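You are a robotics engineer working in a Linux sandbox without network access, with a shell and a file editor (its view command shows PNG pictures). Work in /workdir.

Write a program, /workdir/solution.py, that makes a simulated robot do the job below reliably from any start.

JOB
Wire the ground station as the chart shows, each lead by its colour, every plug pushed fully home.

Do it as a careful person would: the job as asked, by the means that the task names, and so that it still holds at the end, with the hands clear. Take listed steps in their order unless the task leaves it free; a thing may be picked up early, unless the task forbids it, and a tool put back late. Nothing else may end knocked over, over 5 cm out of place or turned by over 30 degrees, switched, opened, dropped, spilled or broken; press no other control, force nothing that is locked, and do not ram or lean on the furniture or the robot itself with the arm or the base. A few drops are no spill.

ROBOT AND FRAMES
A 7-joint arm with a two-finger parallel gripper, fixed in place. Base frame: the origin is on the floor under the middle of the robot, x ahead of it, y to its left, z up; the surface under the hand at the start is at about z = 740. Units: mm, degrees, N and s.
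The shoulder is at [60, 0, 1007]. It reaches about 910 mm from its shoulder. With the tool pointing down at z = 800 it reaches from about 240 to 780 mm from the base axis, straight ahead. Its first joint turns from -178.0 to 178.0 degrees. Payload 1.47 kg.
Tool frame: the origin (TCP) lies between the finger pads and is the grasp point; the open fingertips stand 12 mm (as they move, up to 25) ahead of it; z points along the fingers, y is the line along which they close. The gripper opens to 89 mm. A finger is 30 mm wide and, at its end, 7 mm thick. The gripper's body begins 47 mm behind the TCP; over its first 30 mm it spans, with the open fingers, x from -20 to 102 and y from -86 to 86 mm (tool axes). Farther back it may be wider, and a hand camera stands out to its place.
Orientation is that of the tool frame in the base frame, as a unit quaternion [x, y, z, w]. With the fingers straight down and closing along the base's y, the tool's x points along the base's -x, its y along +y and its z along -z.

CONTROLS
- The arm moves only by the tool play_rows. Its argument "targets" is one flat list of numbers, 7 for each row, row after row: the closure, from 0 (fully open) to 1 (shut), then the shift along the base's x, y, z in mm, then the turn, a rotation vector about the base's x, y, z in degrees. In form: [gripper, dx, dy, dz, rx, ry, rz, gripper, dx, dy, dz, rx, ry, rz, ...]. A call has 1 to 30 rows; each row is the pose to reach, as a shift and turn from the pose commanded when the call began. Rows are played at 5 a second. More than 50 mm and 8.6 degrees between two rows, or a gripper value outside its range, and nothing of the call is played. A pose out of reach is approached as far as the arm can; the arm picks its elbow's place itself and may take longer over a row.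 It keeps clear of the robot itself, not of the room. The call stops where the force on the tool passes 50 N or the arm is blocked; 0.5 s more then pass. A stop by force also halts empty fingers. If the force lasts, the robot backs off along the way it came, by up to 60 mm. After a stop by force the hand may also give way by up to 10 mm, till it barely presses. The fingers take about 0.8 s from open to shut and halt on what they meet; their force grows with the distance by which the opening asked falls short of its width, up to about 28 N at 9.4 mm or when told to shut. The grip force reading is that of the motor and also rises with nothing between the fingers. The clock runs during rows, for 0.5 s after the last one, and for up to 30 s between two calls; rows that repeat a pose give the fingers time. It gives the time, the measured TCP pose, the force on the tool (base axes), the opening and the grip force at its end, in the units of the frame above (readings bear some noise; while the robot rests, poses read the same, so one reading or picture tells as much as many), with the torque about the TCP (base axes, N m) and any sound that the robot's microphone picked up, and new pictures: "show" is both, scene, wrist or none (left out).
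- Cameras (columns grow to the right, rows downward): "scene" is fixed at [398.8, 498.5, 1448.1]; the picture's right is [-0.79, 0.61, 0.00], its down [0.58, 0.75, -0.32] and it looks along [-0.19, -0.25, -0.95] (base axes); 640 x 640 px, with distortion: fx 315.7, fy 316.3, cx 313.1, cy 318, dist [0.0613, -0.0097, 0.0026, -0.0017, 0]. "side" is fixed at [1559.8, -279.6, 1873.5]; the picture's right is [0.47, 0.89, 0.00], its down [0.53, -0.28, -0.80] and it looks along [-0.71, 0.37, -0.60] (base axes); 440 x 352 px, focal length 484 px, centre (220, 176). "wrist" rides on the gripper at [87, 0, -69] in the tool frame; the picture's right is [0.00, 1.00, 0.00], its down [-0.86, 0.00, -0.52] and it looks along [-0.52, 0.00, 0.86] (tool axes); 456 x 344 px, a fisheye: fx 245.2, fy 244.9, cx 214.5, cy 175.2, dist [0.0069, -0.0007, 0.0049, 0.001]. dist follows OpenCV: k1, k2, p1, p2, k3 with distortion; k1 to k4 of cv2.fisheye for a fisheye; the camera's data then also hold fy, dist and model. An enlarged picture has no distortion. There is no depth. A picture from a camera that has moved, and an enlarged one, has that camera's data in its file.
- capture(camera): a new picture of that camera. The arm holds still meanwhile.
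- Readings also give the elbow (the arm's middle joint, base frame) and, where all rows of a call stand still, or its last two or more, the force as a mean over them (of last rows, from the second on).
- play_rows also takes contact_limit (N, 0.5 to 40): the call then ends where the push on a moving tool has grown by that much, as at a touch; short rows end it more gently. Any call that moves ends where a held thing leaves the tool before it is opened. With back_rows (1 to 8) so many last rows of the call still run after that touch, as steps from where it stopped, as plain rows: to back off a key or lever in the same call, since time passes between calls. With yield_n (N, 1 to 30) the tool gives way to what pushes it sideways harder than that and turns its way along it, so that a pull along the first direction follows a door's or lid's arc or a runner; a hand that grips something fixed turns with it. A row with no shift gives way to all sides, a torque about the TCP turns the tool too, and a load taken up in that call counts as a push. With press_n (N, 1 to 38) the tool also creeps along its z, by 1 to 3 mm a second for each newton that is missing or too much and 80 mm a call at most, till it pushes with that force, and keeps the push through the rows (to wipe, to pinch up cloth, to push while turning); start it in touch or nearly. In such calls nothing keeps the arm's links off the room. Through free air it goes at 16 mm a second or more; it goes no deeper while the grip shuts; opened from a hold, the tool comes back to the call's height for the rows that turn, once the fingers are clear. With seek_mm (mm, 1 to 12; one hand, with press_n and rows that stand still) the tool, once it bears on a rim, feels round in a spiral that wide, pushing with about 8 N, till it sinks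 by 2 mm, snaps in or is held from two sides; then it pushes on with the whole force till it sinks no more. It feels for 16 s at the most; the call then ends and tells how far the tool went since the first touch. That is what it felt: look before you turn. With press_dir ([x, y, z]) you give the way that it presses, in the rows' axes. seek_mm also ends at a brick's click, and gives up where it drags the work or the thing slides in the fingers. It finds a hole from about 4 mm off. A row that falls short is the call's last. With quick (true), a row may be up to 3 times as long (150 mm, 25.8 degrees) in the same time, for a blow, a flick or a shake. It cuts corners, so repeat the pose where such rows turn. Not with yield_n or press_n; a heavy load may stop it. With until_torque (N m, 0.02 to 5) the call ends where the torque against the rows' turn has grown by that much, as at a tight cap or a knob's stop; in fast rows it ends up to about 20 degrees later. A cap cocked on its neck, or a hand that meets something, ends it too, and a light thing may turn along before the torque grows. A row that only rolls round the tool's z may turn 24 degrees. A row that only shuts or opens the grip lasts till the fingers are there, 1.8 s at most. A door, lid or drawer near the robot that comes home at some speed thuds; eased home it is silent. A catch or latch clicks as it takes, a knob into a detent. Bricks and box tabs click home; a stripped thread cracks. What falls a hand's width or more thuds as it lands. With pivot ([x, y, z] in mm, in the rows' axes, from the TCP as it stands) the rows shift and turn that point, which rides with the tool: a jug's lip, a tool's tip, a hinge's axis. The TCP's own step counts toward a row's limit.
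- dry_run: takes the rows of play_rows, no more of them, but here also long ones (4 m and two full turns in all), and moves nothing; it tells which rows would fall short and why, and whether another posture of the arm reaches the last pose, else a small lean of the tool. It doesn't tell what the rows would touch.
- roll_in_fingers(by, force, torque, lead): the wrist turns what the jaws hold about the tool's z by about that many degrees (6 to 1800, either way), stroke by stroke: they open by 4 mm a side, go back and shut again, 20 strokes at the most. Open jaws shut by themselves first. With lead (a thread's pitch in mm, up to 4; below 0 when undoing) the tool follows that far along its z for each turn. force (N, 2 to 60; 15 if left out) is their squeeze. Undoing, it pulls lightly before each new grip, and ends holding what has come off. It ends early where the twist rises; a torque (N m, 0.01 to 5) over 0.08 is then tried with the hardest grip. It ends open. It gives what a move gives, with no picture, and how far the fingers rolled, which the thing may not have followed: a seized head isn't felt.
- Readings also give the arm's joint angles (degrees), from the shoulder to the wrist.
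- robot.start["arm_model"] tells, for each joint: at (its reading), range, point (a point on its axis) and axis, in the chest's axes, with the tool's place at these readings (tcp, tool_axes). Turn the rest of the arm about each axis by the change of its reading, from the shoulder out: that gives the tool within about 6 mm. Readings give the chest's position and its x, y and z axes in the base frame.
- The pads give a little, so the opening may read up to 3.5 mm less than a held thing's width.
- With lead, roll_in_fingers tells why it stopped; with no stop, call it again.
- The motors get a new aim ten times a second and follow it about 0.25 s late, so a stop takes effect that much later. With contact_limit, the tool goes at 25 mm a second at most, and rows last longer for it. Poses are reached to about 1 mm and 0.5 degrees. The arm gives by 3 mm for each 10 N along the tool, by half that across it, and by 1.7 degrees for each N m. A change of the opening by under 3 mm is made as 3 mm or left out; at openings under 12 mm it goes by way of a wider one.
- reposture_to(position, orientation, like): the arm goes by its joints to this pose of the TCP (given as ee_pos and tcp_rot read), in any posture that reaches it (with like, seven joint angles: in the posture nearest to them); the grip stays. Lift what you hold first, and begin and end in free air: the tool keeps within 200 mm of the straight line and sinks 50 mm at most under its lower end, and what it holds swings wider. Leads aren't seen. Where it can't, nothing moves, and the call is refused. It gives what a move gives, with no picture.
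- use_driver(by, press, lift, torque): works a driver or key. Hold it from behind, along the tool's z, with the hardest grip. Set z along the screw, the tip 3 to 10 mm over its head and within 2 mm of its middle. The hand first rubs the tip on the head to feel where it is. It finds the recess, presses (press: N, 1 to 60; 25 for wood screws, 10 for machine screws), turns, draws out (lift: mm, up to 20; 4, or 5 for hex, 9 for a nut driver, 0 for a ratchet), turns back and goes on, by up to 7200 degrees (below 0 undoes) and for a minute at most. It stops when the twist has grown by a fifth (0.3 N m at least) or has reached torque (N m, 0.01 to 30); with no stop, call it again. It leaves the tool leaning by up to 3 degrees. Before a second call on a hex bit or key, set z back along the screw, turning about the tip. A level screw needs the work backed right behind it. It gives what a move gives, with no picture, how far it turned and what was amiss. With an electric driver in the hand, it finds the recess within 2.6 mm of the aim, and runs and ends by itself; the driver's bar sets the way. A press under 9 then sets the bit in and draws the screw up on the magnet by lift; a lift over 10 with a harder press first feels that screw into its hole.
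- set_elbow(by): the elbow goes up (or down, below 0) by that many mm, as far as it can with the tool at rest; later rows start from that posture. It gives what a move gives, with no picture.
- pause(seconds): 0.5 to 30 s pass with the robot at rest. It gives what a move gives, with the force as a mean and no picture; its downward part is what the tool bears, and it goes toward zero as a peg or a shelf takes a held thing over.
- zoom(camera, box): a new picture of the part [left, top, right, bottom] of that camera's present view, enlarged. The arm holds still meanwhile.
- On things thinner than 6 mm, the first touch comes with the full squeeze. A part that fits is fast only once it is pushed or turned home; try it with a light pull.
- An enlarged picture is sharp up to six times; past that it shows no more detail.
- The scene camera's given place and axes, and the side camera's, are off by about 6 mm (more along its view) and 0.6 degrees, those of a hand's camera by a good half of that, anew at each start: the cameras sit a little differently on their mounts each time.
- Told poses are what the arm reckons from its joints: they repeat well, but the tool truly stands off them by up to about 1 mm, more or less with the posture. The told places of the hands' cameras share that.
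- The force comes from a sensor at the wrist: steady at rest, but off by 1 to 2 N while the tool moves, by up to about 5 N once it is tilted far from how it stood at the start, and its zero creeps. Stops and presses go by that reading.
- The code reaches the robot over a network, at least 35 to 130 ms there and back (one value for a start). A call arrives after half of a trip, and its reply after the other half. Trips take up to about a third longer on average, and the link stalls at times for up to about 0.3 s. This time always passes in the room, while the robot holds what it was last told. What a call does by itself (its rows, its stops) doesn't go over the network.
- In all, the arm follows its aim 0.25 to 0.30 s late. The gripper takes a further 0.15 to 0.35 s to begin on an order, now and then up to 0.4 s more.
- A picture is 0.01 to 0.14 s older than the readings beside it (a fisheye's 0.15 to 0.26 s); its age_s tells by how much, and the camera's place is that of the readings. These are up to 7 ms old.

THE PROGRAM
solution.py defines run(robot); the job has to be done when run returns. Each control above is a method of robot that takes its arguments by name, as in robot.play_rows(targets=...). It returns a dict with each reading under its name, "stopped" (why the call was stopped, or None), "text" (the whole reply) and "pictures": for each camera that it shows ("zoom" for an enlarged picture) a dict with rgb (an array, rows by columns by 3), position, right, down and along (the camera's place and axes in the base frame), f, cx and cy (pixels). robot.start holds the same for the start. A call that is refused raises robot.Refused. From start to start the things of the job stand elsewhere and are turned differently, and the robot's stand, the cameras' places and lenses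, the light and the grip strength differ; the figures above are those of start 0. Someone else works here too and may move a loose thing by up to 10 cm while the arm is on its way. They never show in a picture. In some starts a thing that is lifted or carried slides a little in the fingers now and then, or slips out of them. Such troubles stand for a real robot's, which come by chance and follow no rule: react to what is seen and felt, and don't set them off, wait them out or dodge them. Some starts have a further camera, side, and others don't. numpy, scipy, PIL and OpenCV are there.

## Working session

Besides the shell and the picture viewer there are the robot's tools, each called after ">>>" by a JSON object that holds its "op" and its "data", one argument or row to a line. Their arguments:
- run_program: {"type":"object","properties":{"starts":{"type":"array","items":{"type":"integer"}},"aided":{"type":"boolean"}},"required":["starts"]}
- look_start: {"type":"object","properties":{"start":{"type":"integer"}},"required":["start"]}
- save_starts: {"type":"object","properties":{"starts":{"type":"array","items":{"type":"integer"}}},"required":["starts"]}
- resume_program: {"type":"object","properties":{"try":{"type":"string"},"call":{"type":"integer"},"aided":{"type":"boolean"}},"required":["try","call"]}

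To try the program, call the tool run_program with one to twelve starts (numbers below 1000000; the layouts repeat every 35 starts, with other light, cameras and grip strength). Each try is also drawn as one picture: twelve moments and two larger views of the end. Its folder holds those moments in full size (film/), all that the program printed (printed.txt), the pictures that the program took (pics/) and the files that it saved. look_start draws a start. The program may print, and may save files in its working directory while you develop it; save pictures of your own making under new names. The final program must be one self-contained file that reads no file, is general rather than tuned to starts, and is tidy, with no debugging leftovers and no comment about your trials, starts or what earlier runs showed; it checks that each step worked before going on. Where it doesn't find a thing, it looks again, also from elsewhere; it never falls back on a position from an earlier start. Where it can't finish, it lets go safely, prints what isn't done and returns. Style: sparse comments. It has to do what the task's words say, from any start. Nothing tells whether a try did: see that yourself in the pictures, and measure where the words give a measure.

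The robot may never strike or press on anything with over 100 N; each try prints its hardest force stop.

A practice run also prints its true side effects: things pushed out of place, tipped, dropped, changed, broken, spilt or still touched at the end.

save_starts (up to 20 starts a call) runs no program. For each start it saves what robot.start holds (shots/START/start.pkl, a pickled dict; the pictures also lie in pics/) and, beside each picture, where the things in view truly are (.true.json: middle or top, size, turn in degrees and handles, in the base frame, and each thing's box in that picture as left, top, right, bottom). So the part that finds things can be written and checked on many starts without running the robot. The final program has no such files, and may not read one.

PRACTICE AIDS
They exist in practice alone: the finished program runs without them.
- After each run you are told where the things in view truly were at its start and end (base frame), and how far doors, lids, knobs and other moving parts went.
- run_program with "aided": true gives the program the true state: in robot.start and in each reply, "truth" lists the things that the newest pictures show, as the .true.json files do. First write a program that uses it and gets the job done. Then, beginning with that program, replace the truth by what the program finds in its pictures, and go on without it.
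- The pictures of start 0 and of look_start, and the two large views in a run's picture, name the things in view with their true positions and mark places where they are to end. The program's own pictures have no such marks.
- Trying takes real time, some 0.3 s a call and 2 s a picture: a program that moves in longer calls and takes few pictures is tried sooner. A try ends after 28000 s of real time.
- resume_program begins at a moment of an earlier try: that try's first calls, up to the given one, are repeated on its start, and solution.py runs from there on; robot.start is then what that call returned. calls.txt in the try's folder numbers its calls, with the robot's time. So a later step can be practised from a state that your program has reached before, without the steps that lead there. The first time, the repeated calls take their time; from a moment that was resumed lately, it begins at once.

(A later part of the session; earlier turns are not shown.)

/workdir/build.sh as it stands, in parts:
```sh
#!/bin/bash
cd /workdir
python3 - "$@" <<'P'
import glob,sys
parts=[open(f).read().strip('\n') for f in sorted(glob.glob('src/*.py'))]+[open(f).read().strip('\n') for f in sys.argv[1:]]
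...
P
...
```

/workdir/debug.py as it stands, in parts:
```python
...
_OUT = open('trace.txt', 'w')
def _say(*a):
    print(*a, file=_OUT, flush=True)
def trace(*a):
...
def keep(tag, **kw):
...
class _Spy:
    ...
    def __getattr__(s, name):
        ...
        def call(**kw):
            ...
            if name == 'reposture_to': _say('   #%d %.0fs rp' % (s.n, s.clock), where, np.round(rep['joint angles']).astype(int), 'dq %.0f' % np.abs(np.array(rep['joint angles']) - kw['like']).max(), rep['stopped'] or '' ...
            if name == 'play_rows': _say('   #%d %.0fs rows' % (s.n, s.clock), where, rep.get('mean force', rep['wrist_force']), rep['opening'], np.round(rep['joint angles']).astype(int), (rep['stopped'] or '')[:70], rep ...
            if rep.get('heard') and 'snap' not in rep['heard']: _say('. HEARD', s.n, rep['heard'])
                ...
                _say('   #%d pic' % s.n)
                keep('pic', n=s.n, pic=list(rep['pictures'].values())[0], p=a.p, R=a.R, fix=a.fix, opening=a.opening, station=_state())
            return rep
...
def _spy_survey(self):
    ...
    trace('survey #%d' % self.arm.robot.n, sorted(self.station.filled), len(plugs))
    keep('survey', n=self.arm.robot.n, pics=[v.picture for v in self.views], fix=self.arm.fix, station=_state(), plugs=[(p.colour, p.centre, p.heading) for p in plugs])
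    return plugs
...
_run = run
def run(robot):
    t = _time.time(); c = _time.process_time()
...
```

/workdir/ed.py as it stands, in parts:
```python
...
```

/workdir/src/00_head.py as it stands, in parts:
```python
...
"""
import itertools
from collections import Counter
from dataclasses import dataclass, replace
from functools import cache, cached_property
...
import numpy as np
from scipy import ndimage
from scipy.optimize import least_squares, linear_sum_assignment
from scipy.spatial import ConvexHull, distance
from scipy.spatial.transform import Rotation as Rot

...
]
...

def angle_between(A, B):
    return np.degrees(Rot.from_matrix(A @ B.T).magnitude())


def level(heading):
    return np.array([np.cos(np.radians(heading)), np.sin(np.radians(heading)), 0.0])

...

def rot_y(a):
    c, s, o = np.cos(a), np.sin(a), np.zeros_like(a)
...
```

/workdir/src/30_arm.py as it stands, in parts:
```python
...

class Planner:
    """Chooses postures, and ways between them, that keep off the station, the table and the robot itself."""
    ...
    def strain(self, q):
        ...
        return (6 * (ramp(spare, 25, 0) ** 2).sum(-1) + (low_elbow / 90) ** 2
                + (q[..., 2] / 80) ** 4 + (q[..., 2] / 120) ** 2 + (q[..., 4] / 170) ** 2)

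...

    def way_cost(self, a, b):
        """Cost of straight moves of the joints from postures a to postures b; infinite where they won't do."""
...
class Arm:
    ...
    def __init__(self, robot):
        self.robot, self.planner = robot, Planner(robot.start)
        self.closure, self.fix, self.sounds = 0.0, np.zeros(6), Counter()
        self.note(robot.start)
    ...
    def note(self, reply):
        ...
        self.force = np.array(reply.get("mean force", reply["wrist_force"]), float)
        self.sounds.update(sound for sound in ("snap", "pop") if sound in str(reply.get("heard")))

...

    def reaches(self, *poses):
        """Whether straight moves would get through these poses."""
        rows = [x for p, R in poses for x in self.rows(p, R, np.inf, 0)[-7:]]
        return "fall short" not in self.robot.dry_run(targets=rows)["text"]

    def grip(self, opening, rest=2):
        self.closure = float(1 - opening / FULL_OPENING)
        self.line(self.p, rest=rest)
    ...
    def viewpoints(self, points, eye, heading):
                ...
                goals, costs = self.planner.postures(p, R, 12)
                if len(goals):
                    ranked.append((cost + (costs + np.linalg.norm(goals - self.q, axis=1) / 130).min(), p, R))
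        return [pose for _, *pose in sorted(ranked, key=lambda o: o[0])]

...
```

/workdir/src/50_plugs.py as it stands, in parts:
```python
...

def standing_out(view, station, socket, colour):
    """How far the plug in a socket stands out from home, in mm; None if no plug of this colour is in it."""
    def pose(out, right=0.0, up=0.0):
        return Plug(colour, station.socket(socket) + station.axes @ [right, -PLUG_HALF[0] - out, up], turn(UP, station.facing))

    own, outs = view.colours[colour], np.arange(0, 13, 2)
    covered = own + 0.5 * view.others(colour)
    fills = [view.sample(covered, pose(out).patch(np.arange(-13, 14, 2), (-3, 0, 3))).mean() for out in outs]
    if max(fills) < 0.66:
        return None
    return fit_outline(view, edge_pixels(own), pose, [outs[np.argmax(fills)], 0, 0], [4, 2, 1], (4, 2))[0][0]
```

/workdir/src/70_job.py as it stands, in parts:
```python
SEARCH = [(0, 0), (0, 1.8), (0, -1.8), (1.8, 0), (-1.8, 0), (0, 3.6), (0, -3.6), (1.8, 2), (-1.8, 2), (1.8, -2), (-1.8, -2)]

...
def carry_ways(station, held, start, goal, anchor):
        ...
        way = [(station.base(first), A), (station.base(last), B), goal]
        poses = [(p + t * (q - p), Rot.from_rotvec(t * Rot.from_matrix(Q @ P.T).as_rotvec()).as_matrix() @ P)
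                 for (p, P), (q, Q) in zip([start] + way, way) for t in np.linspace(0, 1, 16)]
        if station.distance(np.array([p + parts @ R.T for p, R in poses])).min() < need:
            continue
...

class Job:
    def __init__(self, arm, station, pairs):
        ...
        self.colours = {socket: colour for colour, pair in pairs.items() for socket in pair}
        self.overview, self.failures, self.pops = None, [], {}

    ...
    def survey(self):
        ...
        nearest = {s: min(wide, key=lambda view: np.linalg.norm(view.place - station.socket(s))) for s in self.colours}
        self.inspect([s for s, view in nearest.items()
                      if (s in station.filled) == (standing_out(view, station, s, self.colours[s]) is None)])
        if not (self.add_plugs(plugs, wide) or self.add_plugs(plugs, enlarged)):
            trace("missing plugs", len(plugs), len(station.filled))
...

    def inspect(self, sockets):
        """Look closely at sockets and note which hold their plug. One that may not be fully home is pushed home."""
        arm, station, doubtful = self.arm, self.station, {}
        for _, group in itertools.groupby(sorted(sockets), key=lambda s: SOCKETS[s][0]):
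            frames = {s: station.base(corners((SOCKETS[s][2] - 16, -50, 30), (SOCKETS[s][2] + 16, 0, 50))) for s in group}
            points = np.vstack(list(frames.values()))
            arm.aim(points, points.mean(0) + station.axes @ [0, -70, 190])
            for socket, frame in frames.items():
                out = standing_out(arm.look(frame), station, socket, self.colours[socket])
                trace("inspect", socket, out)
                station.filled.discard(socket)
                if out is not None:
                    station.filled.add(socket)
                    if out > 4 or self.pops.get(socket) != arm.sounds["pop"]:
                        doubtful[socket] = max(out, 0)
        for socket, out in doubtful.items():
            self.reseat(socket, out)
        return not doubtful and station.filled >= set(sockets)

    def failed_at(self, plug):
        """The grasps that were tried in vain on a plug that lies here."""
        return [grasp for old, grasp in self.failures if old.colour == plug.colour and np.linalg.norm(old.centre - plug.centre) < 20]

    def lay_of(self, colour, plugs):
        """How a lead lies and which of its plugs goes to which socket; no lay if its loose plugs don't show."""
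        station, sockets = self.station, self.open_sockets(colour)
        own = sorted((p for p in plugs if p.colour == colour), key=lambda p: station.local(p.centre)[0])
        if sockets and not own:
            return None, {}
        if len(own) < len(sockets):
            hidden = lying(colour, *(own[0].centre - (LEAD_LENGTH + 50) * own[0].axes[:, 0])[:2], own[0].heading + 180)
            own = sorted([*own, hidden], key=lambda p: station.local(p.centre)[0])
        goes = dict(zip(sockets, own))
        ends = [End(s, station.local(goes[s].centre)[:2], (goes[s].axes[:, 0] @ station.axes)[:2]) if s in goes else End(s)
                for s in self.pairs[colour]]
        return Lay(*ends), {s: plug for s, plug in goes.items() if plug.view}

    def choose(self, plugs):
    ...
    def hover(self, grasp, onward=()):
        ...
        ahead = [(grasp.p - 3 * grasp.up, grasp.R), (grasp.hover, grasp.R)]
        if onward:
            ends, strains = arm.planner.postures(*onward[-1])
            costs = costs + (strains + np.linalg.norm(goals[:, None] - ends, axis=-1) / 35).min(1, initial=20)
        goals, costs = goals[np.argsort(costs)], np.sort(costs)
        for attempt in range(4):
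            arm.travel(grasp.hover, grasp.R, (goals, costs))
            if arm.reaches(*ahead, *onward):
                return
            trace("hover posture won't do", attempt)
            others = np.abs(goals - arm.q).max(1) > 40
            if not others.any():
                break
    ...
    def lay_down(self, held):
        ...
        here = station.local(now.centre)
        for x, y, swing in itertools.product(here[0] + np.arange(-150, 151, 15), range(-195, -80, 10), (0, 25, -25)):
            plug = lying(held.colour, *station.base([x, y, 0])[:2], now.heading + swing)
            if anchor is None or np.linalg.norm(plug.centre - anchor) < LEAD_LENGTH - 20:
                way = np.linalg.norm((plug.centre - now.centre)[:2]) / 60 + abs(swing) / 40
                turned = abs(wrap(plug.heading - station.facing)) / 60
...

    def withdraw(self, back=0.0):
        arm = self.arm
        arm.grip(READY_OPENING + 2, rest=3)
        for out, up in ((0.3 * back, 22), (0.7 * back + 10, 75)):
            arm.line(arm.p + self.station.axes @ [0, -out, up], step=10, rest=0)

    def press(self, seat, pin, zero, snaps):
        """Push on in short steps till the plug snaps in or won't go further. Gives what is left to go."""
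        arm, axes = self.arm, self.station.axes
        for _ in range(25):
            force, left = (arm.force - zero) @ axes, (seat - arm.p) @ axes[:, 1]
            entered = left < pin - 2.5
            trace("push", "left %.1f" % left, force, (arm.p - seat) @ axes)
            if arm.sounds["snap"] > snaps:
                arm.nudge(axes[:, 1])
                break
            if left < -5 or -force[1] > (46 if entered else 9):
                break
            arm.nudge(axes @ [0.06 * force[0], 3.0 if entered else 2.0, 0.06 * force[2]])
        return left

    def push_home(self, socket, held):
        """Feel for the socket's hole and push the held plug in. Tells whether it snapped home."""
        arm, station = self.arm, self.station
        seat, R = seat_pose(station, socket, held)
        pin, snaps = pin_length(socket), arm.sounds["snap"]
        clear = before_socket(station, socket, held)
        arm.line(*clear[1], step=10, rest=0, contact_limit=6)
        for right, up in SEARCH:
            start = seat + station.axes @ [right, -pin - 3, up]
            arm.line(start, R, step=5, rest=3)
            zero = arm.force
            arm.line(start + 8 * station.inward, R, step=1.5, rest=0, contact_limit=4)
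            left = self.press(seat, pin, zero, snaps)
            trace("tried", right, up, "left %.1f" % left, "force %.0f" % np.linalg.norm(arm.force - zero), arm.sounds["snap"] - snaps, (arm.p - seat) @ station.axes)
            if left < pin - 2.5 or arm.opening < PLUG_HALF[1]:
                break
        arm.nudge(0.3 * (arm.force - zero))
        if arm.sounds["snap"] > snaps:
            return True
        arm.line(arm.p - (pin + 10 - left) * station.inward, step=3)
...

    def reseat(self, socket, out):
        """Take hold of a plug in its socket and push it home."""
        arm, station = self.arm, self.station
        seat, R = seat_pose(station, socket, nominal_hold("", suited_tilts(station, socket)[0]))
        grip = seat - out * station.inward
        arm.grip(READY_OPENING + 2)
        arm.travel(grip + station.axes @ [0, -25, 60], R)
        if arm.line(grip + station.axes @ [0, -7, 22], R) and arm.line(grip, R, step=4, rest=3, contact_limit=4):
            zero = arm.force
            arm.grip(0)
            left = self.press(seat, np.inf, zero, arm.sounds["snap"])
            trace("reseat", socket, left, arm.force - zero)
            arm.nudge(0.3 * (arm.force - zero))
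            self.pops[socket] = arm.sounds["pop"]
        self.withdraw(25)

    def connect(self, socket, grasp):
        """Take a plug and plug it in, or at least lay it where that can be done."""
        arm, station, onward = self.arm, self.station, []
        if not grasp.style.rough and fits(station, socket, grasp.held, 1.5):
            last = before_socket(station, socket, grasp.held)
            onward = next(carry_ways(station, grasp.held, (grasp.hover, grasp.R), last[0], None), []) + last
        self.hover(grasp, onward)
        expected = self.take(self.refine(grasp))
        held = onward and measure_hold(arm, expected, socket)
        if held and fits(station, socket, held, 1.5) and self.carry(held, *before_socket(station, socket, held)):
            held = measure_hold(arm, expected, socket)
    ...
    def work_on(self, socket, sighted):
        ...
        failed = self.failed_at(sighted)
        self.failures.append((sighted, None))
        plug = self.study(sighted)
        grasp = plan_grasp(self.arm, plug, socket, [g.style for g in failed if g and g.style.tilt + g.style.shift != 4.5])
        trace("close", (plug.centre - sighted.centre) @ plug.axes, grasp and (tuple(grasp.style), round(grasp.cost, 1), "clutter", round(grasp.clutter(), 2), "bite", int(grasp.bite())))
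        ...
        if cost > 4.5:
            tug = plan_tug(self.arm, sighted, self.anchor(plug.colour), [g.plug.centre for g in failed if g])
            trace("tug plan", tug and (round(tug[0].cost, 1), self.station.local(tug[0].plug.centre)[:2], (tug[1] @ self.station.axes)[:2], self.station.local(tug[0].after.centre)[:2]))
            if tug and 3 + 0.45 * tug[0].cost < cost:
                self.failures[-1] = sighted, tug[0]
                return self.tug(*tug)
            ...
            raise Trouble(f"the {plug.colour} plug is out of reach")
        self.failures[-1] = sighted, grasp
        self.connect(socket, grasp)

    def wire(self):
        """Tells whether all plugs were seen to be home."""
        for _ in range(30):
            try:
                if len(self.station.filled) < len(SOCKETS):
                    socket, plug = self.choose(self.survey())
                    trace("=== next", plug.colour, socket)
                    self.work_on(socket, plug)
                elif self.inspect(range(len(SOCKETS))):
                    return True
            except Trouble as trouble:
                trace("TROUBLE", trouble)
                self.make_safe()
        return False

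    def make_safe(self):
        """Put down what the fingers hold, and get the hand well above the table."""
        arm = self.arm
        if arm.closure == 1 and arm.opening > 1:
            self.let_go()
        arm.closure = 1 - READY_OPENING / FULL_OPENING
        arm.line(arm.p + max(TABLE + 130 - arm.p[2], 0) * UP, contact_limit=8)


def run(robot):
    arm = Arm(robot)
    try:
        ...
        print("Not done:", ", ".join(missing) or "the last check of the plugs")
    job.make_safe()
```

View /workdir/tmp/m.png

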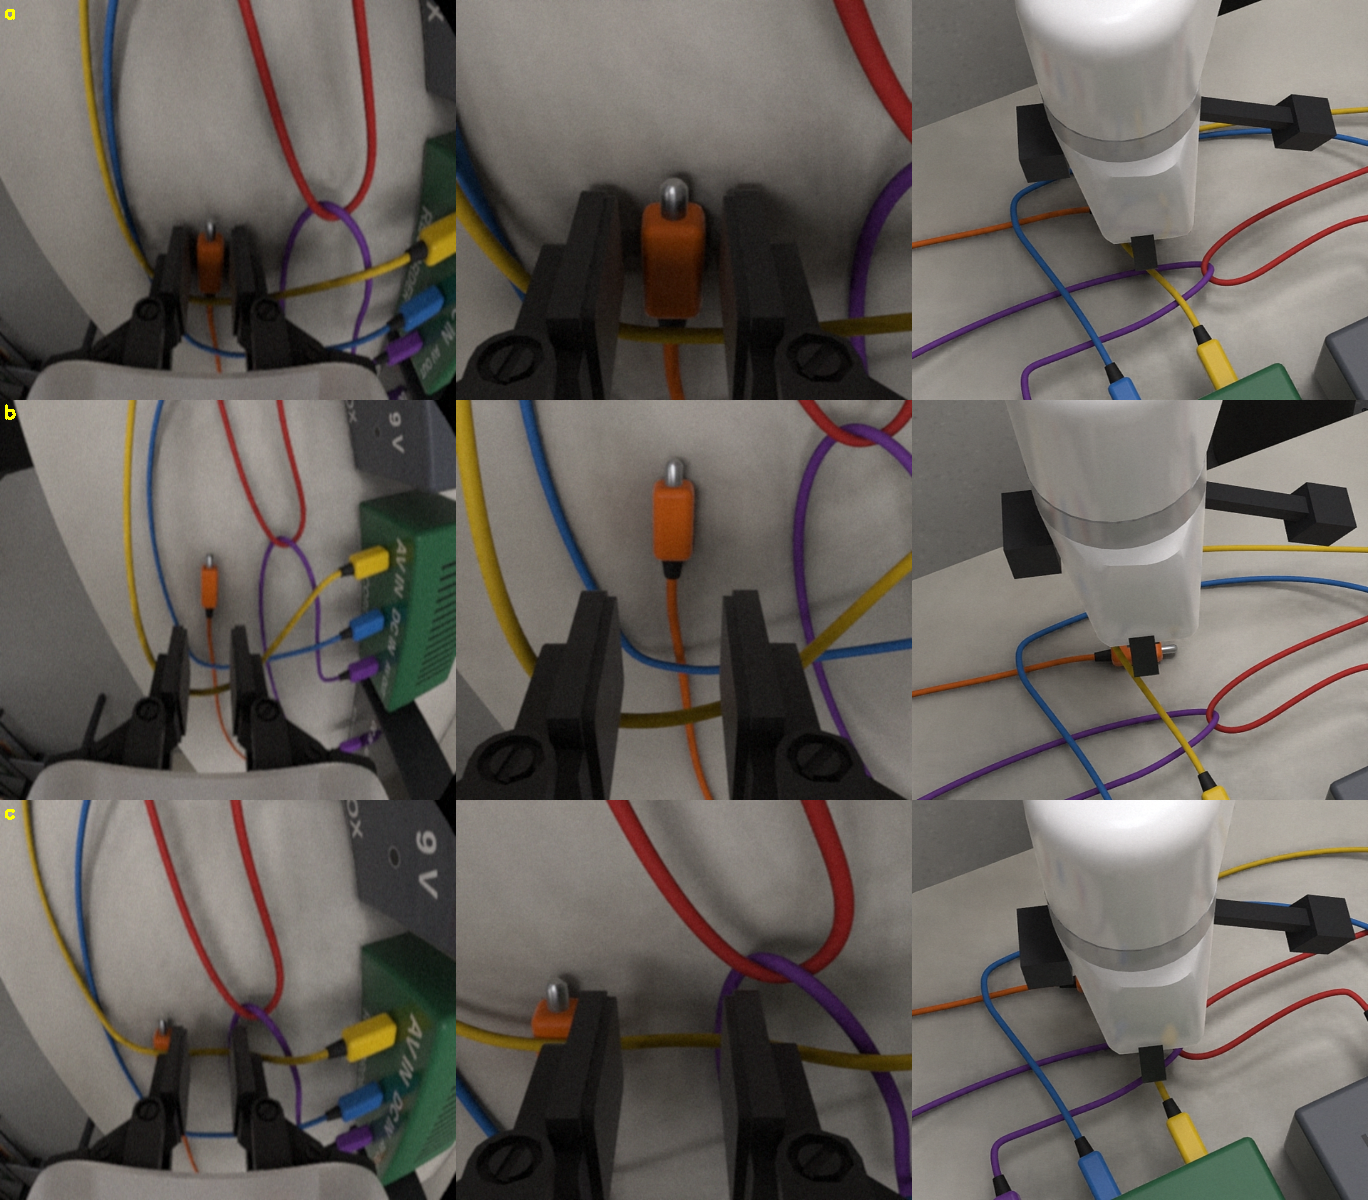

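```bash
cd /workdir && cat > tmp/e2.py <<'E'
import sys; sys.path.insert(0,'/workdir')
from ed import *
sub('src/00_head.py','def rot_y(a):','''def waypoints(poses):
    """Poses in short steps along straight moves through the given ones."""
    steps = [poses[0]]
    for (p, P), (q, Q) in zip(poses, poses[1:]):
        spin = Rot.from_matrix(Q @ P.T).as_rotvec()
        count = int(max(np.linalg.norm(q - p) / 15, np.linalg.norm(spin) / 0.12)) + 1
        steps += [(p + t * (q - p), Rot.from_rotvec(t * spin).as_matrix() @ P) for t in np.arange(1, count + 1) / count]
    return steps


def rot_y(a):''')
between('src/00_head.py','def angle_between','def level','')
open('src/20_kin.py','a').write('''
    def follow(self, q, poses):
        """Where the least motion of the joints takes postures q through poses, and how far they miss each in mm."""
        trail, misses = [], []
        for p, R in poses:
            for _ in range(3):
                _, _, tcp, axes = self.forward(q[:, None] + 0.1 * np.eye(8, 7, -1))
                spin = Rot.from_matrix((R @ np.swapaxes(axes, -1, -2)).reshape(-1, 3, 3)).as_rotvec(degrees=True)
                miss = np.concatenate([p - tcp, 3 * spin.reshape(tcp.shape)], -1)
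                slopes = 10 * (miss[:, :1] - miss[:, 1:])
                step = slopes @ np.linalg.solve(np.swapaxes(slopes, 1, 2) @ slopes + 0.05 * np.eye(6), miss[:, 0, :, None])
                q = np.clip(q + np.clip(step[..., 0], -12, 12), *self.limits.T)
            trail.append(q)
            misses.append(np.linalg.norm(miss[:, 0], axis=-1))
        return np.array(trail), np.array(misses)
''')
sub('src/30_arm.py','''    def way_cost(self, a, b):''','''    def line_cost(self, q, poses):
        """Cost of straight moves of the tool through poses from postures q; high where the arm would stretch or jam."""
        trail, misses = self.kin.follow(q, waypoints(poses))
        _, links, own = self.gaps(trail)
        stuck = (misses > 6) | (trail[..., 3] < 42) | (links < -10) | (own < -10)
        return np.minimum(self.strain(trail[-1]), 20) + STUCK * stuck.any(0)

    def way_cost(self, a, b):''')
sub('src/30_arm.py','class Planner:','STUCK = 30.0\n\n\nclass Planner:')
between('src/30_arm.py','    def reaches(self','    def grip(self','''    def reaches(self, *poses):
        """Whether straight moves would get through these poses."""
        rows = [x for p, R in poses for x in self.rows(p, R, np.inf, 0)[-7:]]
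        return (self.planner.line_cost(self.q[None], [(self.p, self.R), *poses])[0] < STUCK
                and "fall short" not in self.robot.dry_run(targets=rows)["text"])

''')
sub('src/30_arm.py','self.closure, self.fix, self.sounds = 0.0, np.zeros(6), Counter()','self.closure, self.fix, self.snaps = 0.0, np.zeros(6), 0')
sub('src/30_arm.py','self.sounds.update(sound for sound in ("snap", "pop") if sound in str(reply.get("heard")))','self.snaps += "snap" in str(reply.get("heard"))')
sub('src/00_head.py','from collections import Counter\n','')
sub('src/00_head.py','from scipy.spatial import ConvexHull, distance\n','from scipy.spatial import ConvexHull, distance\n')
between('src/50_plugs.py','def standing_out',None,'''def standing_out(view, station, socket, colour):
    """How far the plug in a socket stands out from home, in mm; None if no plug of this colour is in it."""
    home = Plug(colour, station.socket(socket) - PLUG_HALF[0] * station.inward, turn(UP, station.facing))
    own, outs = view.colours[colour], np.arange(0, 13, 2)
    covered = own + 0.5 * view.others(colour)
    fills = [view.sample(covered, home.patch(np.arange(-13, 14, 2) - out, (-3, 0, 3))).mean() for out in outs]
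    if max(fills) < 0.66:
        return None
    along, across = np.arange(-25, 20, 0.1), np.arange(-8, 8.1, 0.5)
    top = view.sample(own * np.ptp(view.rgb, axis=2), home.patch(along, across, 4))
    body = np.abs(along + outs[np.argmax(fills)]) < 10
    profile = top[np.abs(across - np.average(across, weights=top[:, body].sum(1) + 1e-6)) < 1.6].mean(0)
    return PLUG_HALF[0] - along[profile >= 0.55 * np.median(profile[body])][-1]
''')
J='src/70_job.py'
between(J,'        poses = [(p + t * (q - p)','        if station.distance(np.array','        poses = waypoints([start, *way])\n')
sub(J,'class Job:','''class Attempt(NamedTuple):
    """A try at a plug that lay at a place: the style of the grasp on its body, or the spot on its cable."""
    colour: str
    place: np.ndarray
    style: Style = None
    spot: np.ndarray = None


class Job:''')
sub(J,'self.overview, self.failures, self.pops = None, [], {}','self.overview, self.attempts = None, []\n        self.snap_forces, self.felt_home = {}, {}')
between(J,'    def inspect(self','    def lay_of','''    def inspect(self, sockets):
        """Look closely at sockets and note which hold their plug. Gives how far those stand out."""
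        arm, station, outs = self.arm, self.station, {}
        for _, group in itertools.groupby(sorted(sockets), key=lambda s: SOCKETS[s][0]):
            frames = {s: station.base(corners((SOCKETS[s][2] - 16, -50, 30), (SOCKETS[s][2] + 16, 0, 50))) for s in group}
            points = np.vstack(list(frames.values()))
            arm.aim(points, points.mean(0) + station.axes @ [0, -70, 190])
            for socket, frame in frames.items():
                out = standing_out(arm.look(frame), station, socket, self.colours[socket])
                trace("inspect", socket, out)
                if out is None:
                    station.filled.discard(socket)
                    self.snap_forces.pop(socket, None)
                else:
                    station.filled.add(socket)
                    outs[socket] = out
        return outs

    def all_home(self):
        """The last check. A plug that stands out from the row of the others is pushed home."""
        outs = self.inspect(range(len(SOCKETS)))
        if len(outs) < len(SOCKETS):
            return False
        x = np.array([SOCKETS[s][2] for s in outs])
        slope, offset, *_ = stats.theilslopes(list(outs.values()), x, method="joint")
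        row = np.minimum(offset + slope * x, 1.5)
        doubtful = [s for s, out in outs.items()
                    if s not in self.snap_forces or out > max(row[s] + 1.2, self.felt_home.get(s, -np.inf) + 0.8)]
        for socket in doubtful:
            self.reseat(socket, outs[socket])
        return not doubtful

    def failed_at(self, plug):
        """The tries that were made in vain at a plug that lies here."""
        return [a for a in self.attempts if a.colour == plug.colour and np.linalg.norm(a.place - plug.centre) < 20]

''')
sub('src/00_head.py','from scipy import ndimage\n','from scipy import ndimage, stats\n')
sub(J,'''        self.inspect([s for s, view in nearest.items()
                      if (s in station.filled) == (standing_out(view, station, s, self.colours[s]) is None)])
''','''        changed = [s for s, view in nearest.items()
                   if (s in station.filled) == (standing_out(view, station, s, self.colours[s]) is None)]
        for socket, out in self.inspect(changed).items():
            if socket not in self.snap_forces:
                self.reseat(socket, out)
''')
between(J,'        if onward:\n            ends','        goals, costs = goals[np.argsort','''        if len(goals):
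            costs = costs + arm.planner.line_cost(goals, [(grasp.hover, grasp.R), *ahead, *onward])
''')
sub(J,'''            if arm.reaches(*ahead, *onward):
                return
            trace("hover posture won't do", attempt)
            others = np.abs(goals - arm.q).max(1) > 40
''','''            if arm.reaches(*ahead, *onward):
                return
            trace("hover posture won't do", attempt, costs[:3])
            others = (np.abs(goals - arm.q).max(1) > 40) & (costs < STUCK)
''')
sub(J,'range(-195, -80, 10), (0, 25, -25)):','range(-195, -80, 10), (0, 25, -25, 50, -50)):')
sub(J,'/ 60 + abs(swing) / 40','/ 60 + abs(swing) / 80')
between(J,'    def withdraw(self','    def push_home','''    def withdraw(self, back=0.0):
        """Open the fingers and get them out from round the plug."""
        arm = self.arm
        arm.grip(READY_OPENING + 2, rest=3)
        arm.line(arm.p + self.station.axes @ [0, -back, 24], step=10)
        self.rise()

    def rise(self):
        """Go up higher than a lead can follow. One that hangs on the fingers is slackened till it drops off."""
        arm, low = self.arm, self.arm.p
        for swing in (0, 60, -60, 120, -120, 180):
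            zero = arm.force
            arm.line(arm.p + max(TABLE + 250 - arm.p[2], 0) * UP, contact_limit=4)
            if not arm.stopped:
                return
            pull = level(heading_of(arm.force - zero) + swing)
            trace("CAUGHT", self.station.local(arm.p), arm.force - zero)
            arm.line(low, contact_limit=4)
            for length in (35, 25, 15):
                if self.station.distance(arm.p + length * pull + hand_points(arm.opening) @ arm.R.T).min() > 6:
                    arm.line(arm.p + length * pull, contact_limit=4)
                    break
        raise Trouble("a lead hangs on the hand")

    def press(self, socket, seat, zero, snaps, most, depth=np.inf):
        """Push on in short steps till the plug snaps in or won't go further. Gives what is left to go.

        The push stays light till less than depth is left, when the pin is in its hole.
        """
        arm, axes, hardest = self.arm, self.station.axes, 0.0
        for _ in range(25):
            force, left = (arm.force - zero) @ axes, (seat - arm.p) @ axes[:, 1]
            hardest = max(hardest, np.linalg.norm(force))
            trace("push", "left %.1f" % left, force, (arm.p - seat) @ axes)
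            if arm.snaps > snaps:
                arm.nudge(axes[:, 1])
                self.snap_forces[socket] = hardest
                break
            if left < -4.5 or hardest > (most if left < depth else 9):
                break
            arm.nudge(axes @ [0.06 * force[0], 3.0 if left < depth else 2.0, 0.06 * force[2]])
        return left

''')
sub(J,'pin, snaps = pin_length(socket), arm.sounds["snap"]','pin, snaps = pin_length(socket), arm.snaps')
sub(J,'left = self.press(seat, pin, zero, snaps)','left = self.press(socket, seat, zero, snaps, HARDEST_PUSH, pin - 2.5)')
sub(J,'arm.sounds["snap"] - snaps,','arm.snaps - snaps,')
sub(J,'''        if arm.sounds["snap"] > snaps:
            return True
        arm.line(arm.p - (pin + 10 - left) * station.inward, step=3)
        arm.line(*clear[0])
        return False
''','''        if arm.snaps == snaps:
            self.draw_out(pin + 10 - left)
        return arm.snaps > snaps

    def draw_out(self, length):
        arm = self.arm
        arm.line(arm.p - length * self.station.inward, step=2.5)
        arm.line(arm.p + self.station.axes @ [0, -20, 30], contact_limit=6)
''')
sub(J,'''            arm.line(start, R, step=5, rest=3)
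            zero = arm.force
''','''            arm.line(start, R, step=5, rest=3)
            zero, left = arm.force, (seat - arm.p) @ station.inward
            if np.linalg.norm(arm.p - start) > 2.5:
                trace("NOT AT START", arm.p - start)
                break
''')
between(J,'    def reseat(self','    def connect','''    def reseat(self, socket, out):
        """Take hold of a plug in its socket and push it home. One that never snaps in is drawn out for a new try."""
        arm, station = self.arm, self.station
        held = nominal_hold(self.colours[socket], suited_tilts(station, socket)[0])
        seat, R = seat_pose(station, socket, held)
        grip = seat - max(out, 0) * station.inward
        arm.grip(READY_OPENING + 2)
        arm.travel(grip + station.axes @ [0, -25, 60], R)
        arm.line(grip + station.axes @ [0, -7, 22], R, contact_limit=5)
        if not arm.line(grip, R, step=4, rest=3, contact_limit=5):
            raise Trouble(f"the plug in {socket_name(socket)} can't be taken")
        zero, snaps = arm.force, arm.snaps
        arm.grip(0, rest=6)
        left = self.press(socket, seat, zero, snaps, min(self.snap_forces.get(socket, 20) + 12, HARDEST_PUSH))
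        trace("reseat", socket, left, arm.force - zero, arm.opening, arm.snaps - snaps)
        arm.nudge(0.3 * (arm.force - zero))
        if arm.snaps == snaps and (socket not in self.snap_forces or left > 3):
            station.filled.discard(socket)
            self.snap_forces.pop(socket, None)
            self.draw_out(pin_length(socket) + 10 - left)
            return self.lay_down(held)
        if arm.snaps == snaps:
            self.felt_home[socket] = out
        self.withdraw(8)

''')
sub(J,'''                self.pops[socket] = arm.sounds["pop"]
                return self.withdraw(25)''','''                return self.withdraw(8)''')
sub(J,'''        self.failures.append((sighted, None))
''','''        self.attempts.append(Attempt(sighted.colour, sighted.centre))
''')
sub(J,'[g.style for g in failed if g and g.style.tilt + g.style.shift != 4.5]','[a.style for a in failed if a.style]')
sub(J,'[g.plug.centre for g in failed if g]','[a.spot for a in failed if a.spot is not None]')
sub(J,'self.failures[-1] = sighted, tug[0]','self.attempts[-1] = self.attempts[-1]._replace(spot=tug[0].plug.centre)')
sub(J,'self.failures[-1] = sighted, grasp','self.attempts[-1] = self.attempts[-1]._replace(style=grasp.style)')
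between(J,'    def wire(self','def run(robot)','''    def wire(self):
        """Tells whether all plugs were seen to be home."""
        for _ in range(45):
            try:
                self.clear_hand()
                if len(self.station.filled) < len(SOCKETS):
                    socket, plug = self.choose(self.survey())
                    trace("=== next", plug.colour, socket)
                    self.work_on(socket, plug)
                elif self.all_home():
                    return True
            except Trouble as trouble:
                trace("TROUBLE", trouble)
        return False

    def clear_hand(self):
        """Put down what the fingers hold, and get the hand well above the leads."""
        arm = self.arm
        if arm.closure == 1 and arm.opening > 1:
            self.let_go()
        elif arm.p[2] < TABLE + 200:
            arm.closure = min(arm.closure, 1 - READY_OPENING / FULL_OPENING)
            self.rise()


''')
sub(J,'    job.make_safe()','    with suppress(Trouble):\n        job.clear_hand()')
sub('src/00_head.py','import itertools\n','import itertools\nfrom contextlib import suppress\n')
sub(J,'SEARCH = [','HARDEST_PUSH = 41.0\nSEARCH = [')
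E
python3 tmp/e2.py && python3 - <<'E'
import re
s=open('/workdir/debug.py').read()
s=s.replace("(rep['stopped'] or '')[:70]","(rep['stopped'] or '').replace('the force on the tool ','').replace('changed by as much as was asked','touch').split(';')[0][:60]")
s=s.replace("keep('pic', n=s.n,","(s.n < 25 or len(a.planner.station.filled) == 10 or name == 'zoom' and a.p[2] < 990) and keep('pic', n=s.n,")
s=s.replace("pics=[v.picture for v in self.views]","pics=[v.picture for v in self.views[:2]]")
s=s.replace("def _say(*a):\n    print(*a,","def _plain(x):\n    return round(float(x), 2) if isinstance(x, (float, np.floating)) else tuple(map(_plain, x)) if isinstance(x, tuple) else x\ndef _say(*a):\n    print(*map(_plain, a),")
open('/workdir/debug.py','w').write(s)
E
./build.sh debug.py; python3 -m pyflakes solution.py 2>/dev/null | head; python3 -c "import scipy; print(scipy.__version__)"
```

```text
1749 solution.py
1.16.1
```

```bash
cd /workdir && python3 - <<'E'
import re,glob
v=[]
for f in glob.glob('runs/01[23]*/trace.txt'):
    L=open(f).read().split('\n')
    for i,l in enumerate(L):
        if l.startswith('. touch'):
            m=re.findall(r'\[([-\d ]+)\]',L[i-1][:125])
            if m and len(m[-1].split())==7: v.append(int(m[-1].split()[3]))
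print(sorted(v)[:20],len(v))
E
cat > tmp/e3.py <<'E'
import sys; sys.path.insert(0,'/workdir')
from ed import *
sub('src/70_job.py','''        if len(goals):
            costs = costs + arm.planner.line_cost(goals, [(grasp.hover, grasp.R), *ahead, *onward])
''','''        if not len(goals):
            raise Trouble(f"the {grasp.plug.colour} lead is out of reach")
        costs = 2 * arm.planner.line_cost(goals, ahead[::-1]) + arm.planner.line_cost(goals, ahead[1:] + list(onward)) + costs / 2
''')
sub('src/30_arm.py','+ (q[..., 2] / 80) ** 4 +','+ 99 * (q[..., 3] < LEAST_BEND + 3)\n                + (q[..., 2] / 80) ** 4 +')
sub('src/30_arm.py','(trail[..., 3] < 42)','(trail[..., 3] < LEAST_BEND)')
sub('src/30_arm.py','STUCK = 30.0\n','LEAST_BEND = 42.0\nSTUCK = 30.0\n')
E
python3 tmp/e3.py; ./build.sh debug.py; grep -n "low_elbow" -A2 src/30_arm.py | tail -5
```

```text
[65, 80, 81, 83, 86, 86, 89, 90, 91, 92, 92, 93, 94, 96, 97, 98, 98, 99, 100, 101] 173
1752 solution.py
60:        low_elbow = np.maximum(self.kin.shoulder[2] + 250 - self.kin.forward(q)[0][..., 2], 0)
61:        low_elbow *= ramp(q[..., 3], 60, 130) + 0.3
62:        return (6 * (ramp(spare, 25, 0) ** 2).sum(-1) + (low_elbow / 90) ** 2
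63-                + 99 * (q[..., 3] < LEAST_BEND + 3)
64-                + (q[..., 2] / 80) ** 4 + (q[..., 2] / 120) ** 2 + (q[..., 4] / 170) ** 2)
```

>>> {"op": "run_program", "data": {
  "starts": [3,4,5,7,34,22]
}}

```text
start 3: the program ran to its end; ended at 972 s after 607 calls; force stops 0; side effects: none; picture: runs/015_start3/film.png
truly, at the start (base frame, mm): red lead middle [167.0, 333.0, 743.0]; red plug middle [-75.0, 332.0, 746.0], turned 91.0 degrees; red plug middle [410.0, 335.0, 746.0], turned -90.0 degrees; yellow lead middle [342.0, 512.0, 743.0]; yellow plug middle [98.0, 500.0, 746.0], turned 98.0 degrees; yellow plug middle [587.0, 524.0, 746.0], turned -87.0 degrees; blue lead middle [73.0, 510.0, 744.0]; blue plug middle [-166.0, 545.0, 746.0], turned 82.0 degrees; blue plug middle [310.0, 462.0, 746.0], turned -95.0 degrees; orange lead middle [243.0, 434.0, 743.0]; orange plug middle [1.0, 429.0, 746.0], turned 91.0 degrees; orange plug middle [486.0, 438.0, 746.0], turned -89.0 degrees; purple lead middle [99.0, 461.0, 743.0]; purple plug middle [-143.0, 430.0, 746.0], turned 100.0 degrees; purple plug middle [334.0, 521.0, 746.0], turned -69.0 degrees
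truly, at the end (base frame, mm): red lead middle [90.0, 456.0, 769.0]; red plug middle [-69.0, 524.0, 780.0], turned 2.0 degrees; red plug middle [111.0, 525.0, 780.0], turned 2.0 degrees; yellow lead middle [147.0, 455.0, 762.0]; yellow plug middle [-20.0, 527.0, 780.0], turned 0.0 degrees; yellow plug middle [234.0, 527.0, 780.0], turned 0.0 degrees; blue lead middle [137.0, 427.0, 757.0]; blue plug middle [62.0, 525.0, 780.0], turned 0.0 degrees; blue plug middle [282.0, 525.0, 780.0], turned 0.0 degrees; orange lead middle [298.0, 423.0, 757.0]; orange plug middle [158.0, 525.0, 780.0], turned 0.0 degrees; orange plug middle [412.0, 525.0, 779.0], turned 0.0 degrees; purple lead middle [317.0, 465.0, 767.0]; purple plug middle [329.0, 527.0, 780.0], turned -1.0 degrees; purple plug middle [462.0, 527.0, 780.0], turned -1.0 degrees
All leads are plugged in as the chart shows.

start 4: the program ran to its end; ended at 894 s after 547 calls; force stops 0; side effects: none; picture: runs/015_start4/film.png
truly, at the start (base frame, mm): red lead middle [240.0, -141.0, 743.0]; red plug middle [239.0, 102.0, 746.0], turned 0.0 degrees; red plug middle [241.0, -383.0, 746.0], turned -180.0 degrees; yellow lead middle [280.0, -283.0, 743.0]; yellow plug middle [283.0, -38.0, 746.0], turned -1.0 degrees; yellow plug middle [276.0, -528.0, 746.0], turned 179.0 degrees; blue lead middle [368.0, -54.0, 743.0]; blue plug middle [413.0, 184.0, 746.0], turned -13.0 degrees; blue plug middle [311.0, -290.0, 746.0], turned 167.0 degrees; orange lead middle [397.0, -271.0, 743.0]; orange plug middle [409.0, -29.0, 746.0], turned -3.0 degrees; orange plug middle [385.0, -514.0, 746.0], turned 177.0 degrees; purple lead middle [338.0, -127.0, 744.0]; purple plug middle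 [293.0, 108.0, 746.0], turned -4.0 degrees; purple plug middle [370.0, -361.0, 746.0], turned 166.0 degrees
truly, at the end (base frame, mm): red lead middle [359.0, -96.0, 768.0]; red plug middle [424.0, 69.0, 780.0], turned -87.0 degrees; red plug middle [424.0, -110.0, 780.0], turned -89.0 degrees; yellow lead middle [312.0, -106.0, 761.0]; yellow plug middle [427.0, 20.0, 780.0], turned -90.0 degrees; yellow plug middle [427.0, -234.0, 780.0], turned -90.0 degrees; blue lead middle [307.0, -170.0, 758.0]; blue plug middle [425.0, -62.0, 780.0], turned -90.0 degrees; blue plug middle [425.0, -282.0, 780.0], turned -91.0 degrees; orange lead middle [329.0, -314.0, 761.0]; orange plug middle [424.0, -159.0, 780.0], turned -88.0 degrees; orange plug middle [425.0, -412.0, 780.0], turned -90.0 degrees; purple lead middle [361.0, -319.0, 766.0]; purple plug middle [427.0, -330.0, 780.0], turned -84.0 degrees; purple plug middle [427.0, -462.0, 780.0], turned -90.0 degrees
All leads are plugged in as the chart shows.

start 5: the program ran to its end; ended at 2268 s after 1389 calls; force stops 0; side effects: none; picture: runs/015_start5/film.png
truly, at the start (base frame, mm): red lead middle [290.0, 291.0, 743.0]; red plug middle [48.0, 305.0, 746.0], turned 87.0 degrees; red plug middle [532.0, 277.0, 746.0], turned -93.0 degrees; yellow lead middle [482.0, 404.0, 744.0]; yellow plug middle [245.0, 468.0, 747.0], turned 73.0 degrees; yellow plug middle [721.0, 352.0, 746.0], turned -102.0 degrees; blue lead middle [364.0, 336.0, 743.0]; blue plug middle [122.0, 325.0, 746.0], turned 93.0 degrees; blue plug middle [606.0, 347.0, 746.0], turned -87.0 degrees; orange lead middle [407.0, 441.0, 743.0]; orange plug middle [165.0, 434.0, 747.0], turned 98.0 degrees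; orange plug middle [649.0, 431.0, 746.0], turned -92.0 degrees; purple lead middle [248.0, 446.0, 743.0]; purple plug middle [5.0, 468.0, 746.0], turned 85.0 degrees; purple plug middle [492.0, 424.0, 746.0], turned -95.0 degrees
truly, at the end (base frame, mm): red lead middle [180.0, 355.0, 758.0]; red plug middle [80.0, 475.0, 780.0], turned 0.0 degrees; red plug middle [260.0, 475.0, 780.0], turned 0.0 degrees; yellow lead middle [266.0, 364.0, 756.0]; yellow plug middle [130.0, 477.0, 780.0], turned 0.0 degrees; yellow plug middle [384.0, 477.0, 780.0], turned 0.0 degrees; blue lead middle [304.0, 362.0, 759.0]; blue plug middle [212.0, 475.0, 780.0], turned 0.0 degrees; blue plug middle [432.0, 475.0, 780.0], turned 0.0 degrees; orange lead middle [382.0, 306.0, 750.0]; orange plug middle [308.0, 475.0, 780.0], turned 0.0 degrees; orange plug middle [562.0, 330.0, 746.0], turned -36.0 degrees; purple lead middle [436.0, 403.0, 750.0]; purple plug middle [206.0, 459.0, 746.0], turned 69.0 degrees; purple plug middle [612.0, 477.0, 780.0], turned 0.0 degrees
Not done: purple plug in recorder AV OUT, orange plug in monitor DC IN

start 7: the program ran to its end; ended at 739 s after 466 calls; force stops 0; side effects: none; picture: runs/015_start7/film.png
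truly, at the start (base frame, mm): red lead middle [145.0, 411.0, 743.0]; red plug middle [-98.0, 406.0, 746.0], turned 91.0 degrees; red plug middle [388.0, 415.0, 746.0], turned -89.0 degrees; yellow lead middle [408.0, 365.0, 743.0]; yellow plug middle [163.0, 361.0, 746.0], turned 91.0 degrees; yellow plug middle [653.0, 370.0, 746.0], turned -89.0 degrees; blue lead middle [164.0, 485.0, 743.0]; blue plug middle [-79.0, 491.0, 746.0], turned 89.0 degrees; blue plug middle [407.0, 479.0, 746.0], turned -91.0 degrees; orange lead middle [368.0, 434.0, 743.0]; orange plug middle [125.0, 445.0, 746.0], turned 87.0 degrees; orange plug middle [610.0, 423.0, 746.0], turned -93.0 degrees; purple lead middle [238.0, 510.0, 743.0]; purple plug middle [-6.0, 515.0, 746.0], turned 89.0 degrees; purple plug middle [483.0, 505.0, 746.0], turned -91.0 degrees
truly, at the end (base frame, mm): red lead middle [155.0, 417.0, 757.0]; red plug middle [30.0, 525.0, 780.0], turned 0.0 degrees; red plug middle [210.0, 525.0, 780.0], turned 0.0 degrees; yellow lead middle [202.0, 420.0, 759.0]; yellow plug middle [80.0, 527.0, 780.0], turned 0.0 degrees; yellow plug middle [334.0, 527.0, 780.0], turned 0.0 degrees; blue lead middle [231.0, 437.0, 757.0]; blue plug middle [162.0, 525.0, 780.0], turned -1.0 degrees; blue plug middle [382.0, 525.0, 780.0], turned -1.0 degrees; orange lead middle [363.0, 421.0, 759.0]; orange plug middle [258.0, 525.0, 780.0], turned 0.0 degrees; orange plug middle [512.0, 525.0, 780.0], turned 0.0 degrees; purple lead middle [429.0, 447.0, 762.0]; purple plug middle [430.0, 527.0, 780.0], turned -1.0 degrees; purple plug middle [562.0, 527.0, 780.0], turned 0.0 degrees
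All leads are plugged in as the chart shows.

start 34: the program ran to its end; ended at 1014 s after 622 calls; force stops 0; side effects: none; picture: runs/015_start34/film.png
truly, at the start (base frame, mm): red lead middle [167.0, 378.0, 743.0]; red plug middle [-75.0, 388.0, 746.0], turned 88.0 degrees; red plug middle [410.0, 369.0, 746.0], turned -92.0 degrees; yellow lead middle [473.0, 539.0, 743.0]; yellow plug middle [229.0, 549.0, 746.0], turned 88.0 degrees; yellow plug middle [717.0, 530.0, 746.0], turned -88.0 degrees; blue lead middle [350.0, 507.0, 744.0]; blue plug middle [118.0, 442.0, 746.0], turned 94.0 degrees; blue plug middle [581.0, 581.0, 746.0], turned -78.0 degrees; orange lead middle [377.0, 455.0, 744.0]; orange plug middle [144.0, 505.0, 746.0], turned 72.0 degrees; orange plug middle [614.0, 474.0, 746.0], turned -79.0 degrees; purple lead middle [174.0, 571.0, 743.0]; purple plug middle [-70.0, 597.0, 746.0], turned 82.0 degrees; purple plug middle [418.0, 569.0, 746.0], turned -84.0 degrees
truly, at the end (base frame, mm): red lead middle [129.0, 463.0, 764.0]; red plug middle [30.0, 575.0, 780.0], turned 0.0 degrees; red plug middle [210.0, 575.0, 780.0], turned 0.0 degrees; yellow lead middle [244.0, 493.0, 756.0]; yellow plug middle [80.0, 577.0, 780.0], turned 0.0 degrees; yellow plug middle [334.0, 577.0, 780.0], turned 0.0 degrees; blue lead middle [277.0, 473.0, 756.0]; blue plug middle [162.0, 575.0, 780.0], turned 0.0 degrees; blue plug middle [382.0, 575.0, 780.0], turned 0.0 degrees; orange lead middle [386.0, 461.0, 761.0]; orange plug middle [258.0, 575.0, 780.0], turned 0.0 degrees; orange plug middle [512.0, 575.0, 780.0], turned 0.0 degrees; purple lead middle [454.0, 467.0, 756.0]; purple plug middle [430.0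, 577.0, 780.0], turned 0.0 degrees; purple plug middle [562.0, 577.0, 780.0], turned 0.0 degrees
All leads are plugged in as the chart shows.

start 22: the program ran to its end; ended at 2080 s after 1275 calls; force stops 0; side effects: none; picture: runs/015_start22/film.png
truly, at the start (base frame, mm): red lead middle [153.0, 468.0, 744.0]; red plug middle [-81.0, 410.0, 746.0], turned 100.0 degrees; red plug middle [389.0, 499.0, 746.0], turned -100.0 degrees; yellow lead middle [400.0, 378.0, 743.0]; yellow plug middle [156.0, 358.0, 746.0], turned 95.0 degrees; yellow plug middle [644.0, 399.0, 746.0], turned -85.0 degrees; blue lead middle [184.0, 453.0, 745.0]; blue plug middle [-55.0, 491.0, 746.0], turned 89.0 degrees; blue plug middle [421.0, 403.0, 746.0], turned -99.0 degrees; orange lead middle [303.0, 446.0, 743.0]; orange plug middle [68.0, 501.0, 746.0], turned 80.0 degrees; orange plug middle [542.0, 411.0, 746.0], turned -90.0 degrees; purple lead middle [249.0, 449.0, 748.0]; purple plug middle [17.0, 414.0, 746.0], turned 77.0 degrees; purple plug middle [481.0, 467.0, 748.0], turned -109.0 degrees
truly, at the end (base frame, mm): red lead middle [180.0, 438.0, 757.0]; red plug middle [31.0, 524.0, 780.0], turned 3.0 degrees; red plug middle [210.0, 525.0, 780.0], turned 29.0 degrees; yellow lead middle [213.0, 413.0, 758.0]; yellow plug middle [80.0, 527.0, 780.0], turned 0.0 degrees; yellow plug middle [334.0, 527.0, 780.0], turned 0.0 degrees; blue lead middle [246.0, 429.0, 761.0]; blue plug middle [162.0, 525.0, 780.0], turned 0.0 degrees; blue plug middle [382.0, 525.0, 780.0], turned 0.0 degrees; orange lead middle [415.0, 425.0, 759.0]; orange plug middle [258.0, 525.0, 780.0], turned 1.0 degrees; orange plug middle [512.0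, 525.0, 780.0], turned 1.0 degrees; purple lead middle [522.0, 411.0, 758.0]; purple plug middle [430.0, 527.0, 780.0], turned -173.0 degrees; purple plug middle [562.0, 527.0, 780.0], turned -180.0 degrees
All leads are plugged in as the chart shows.
```

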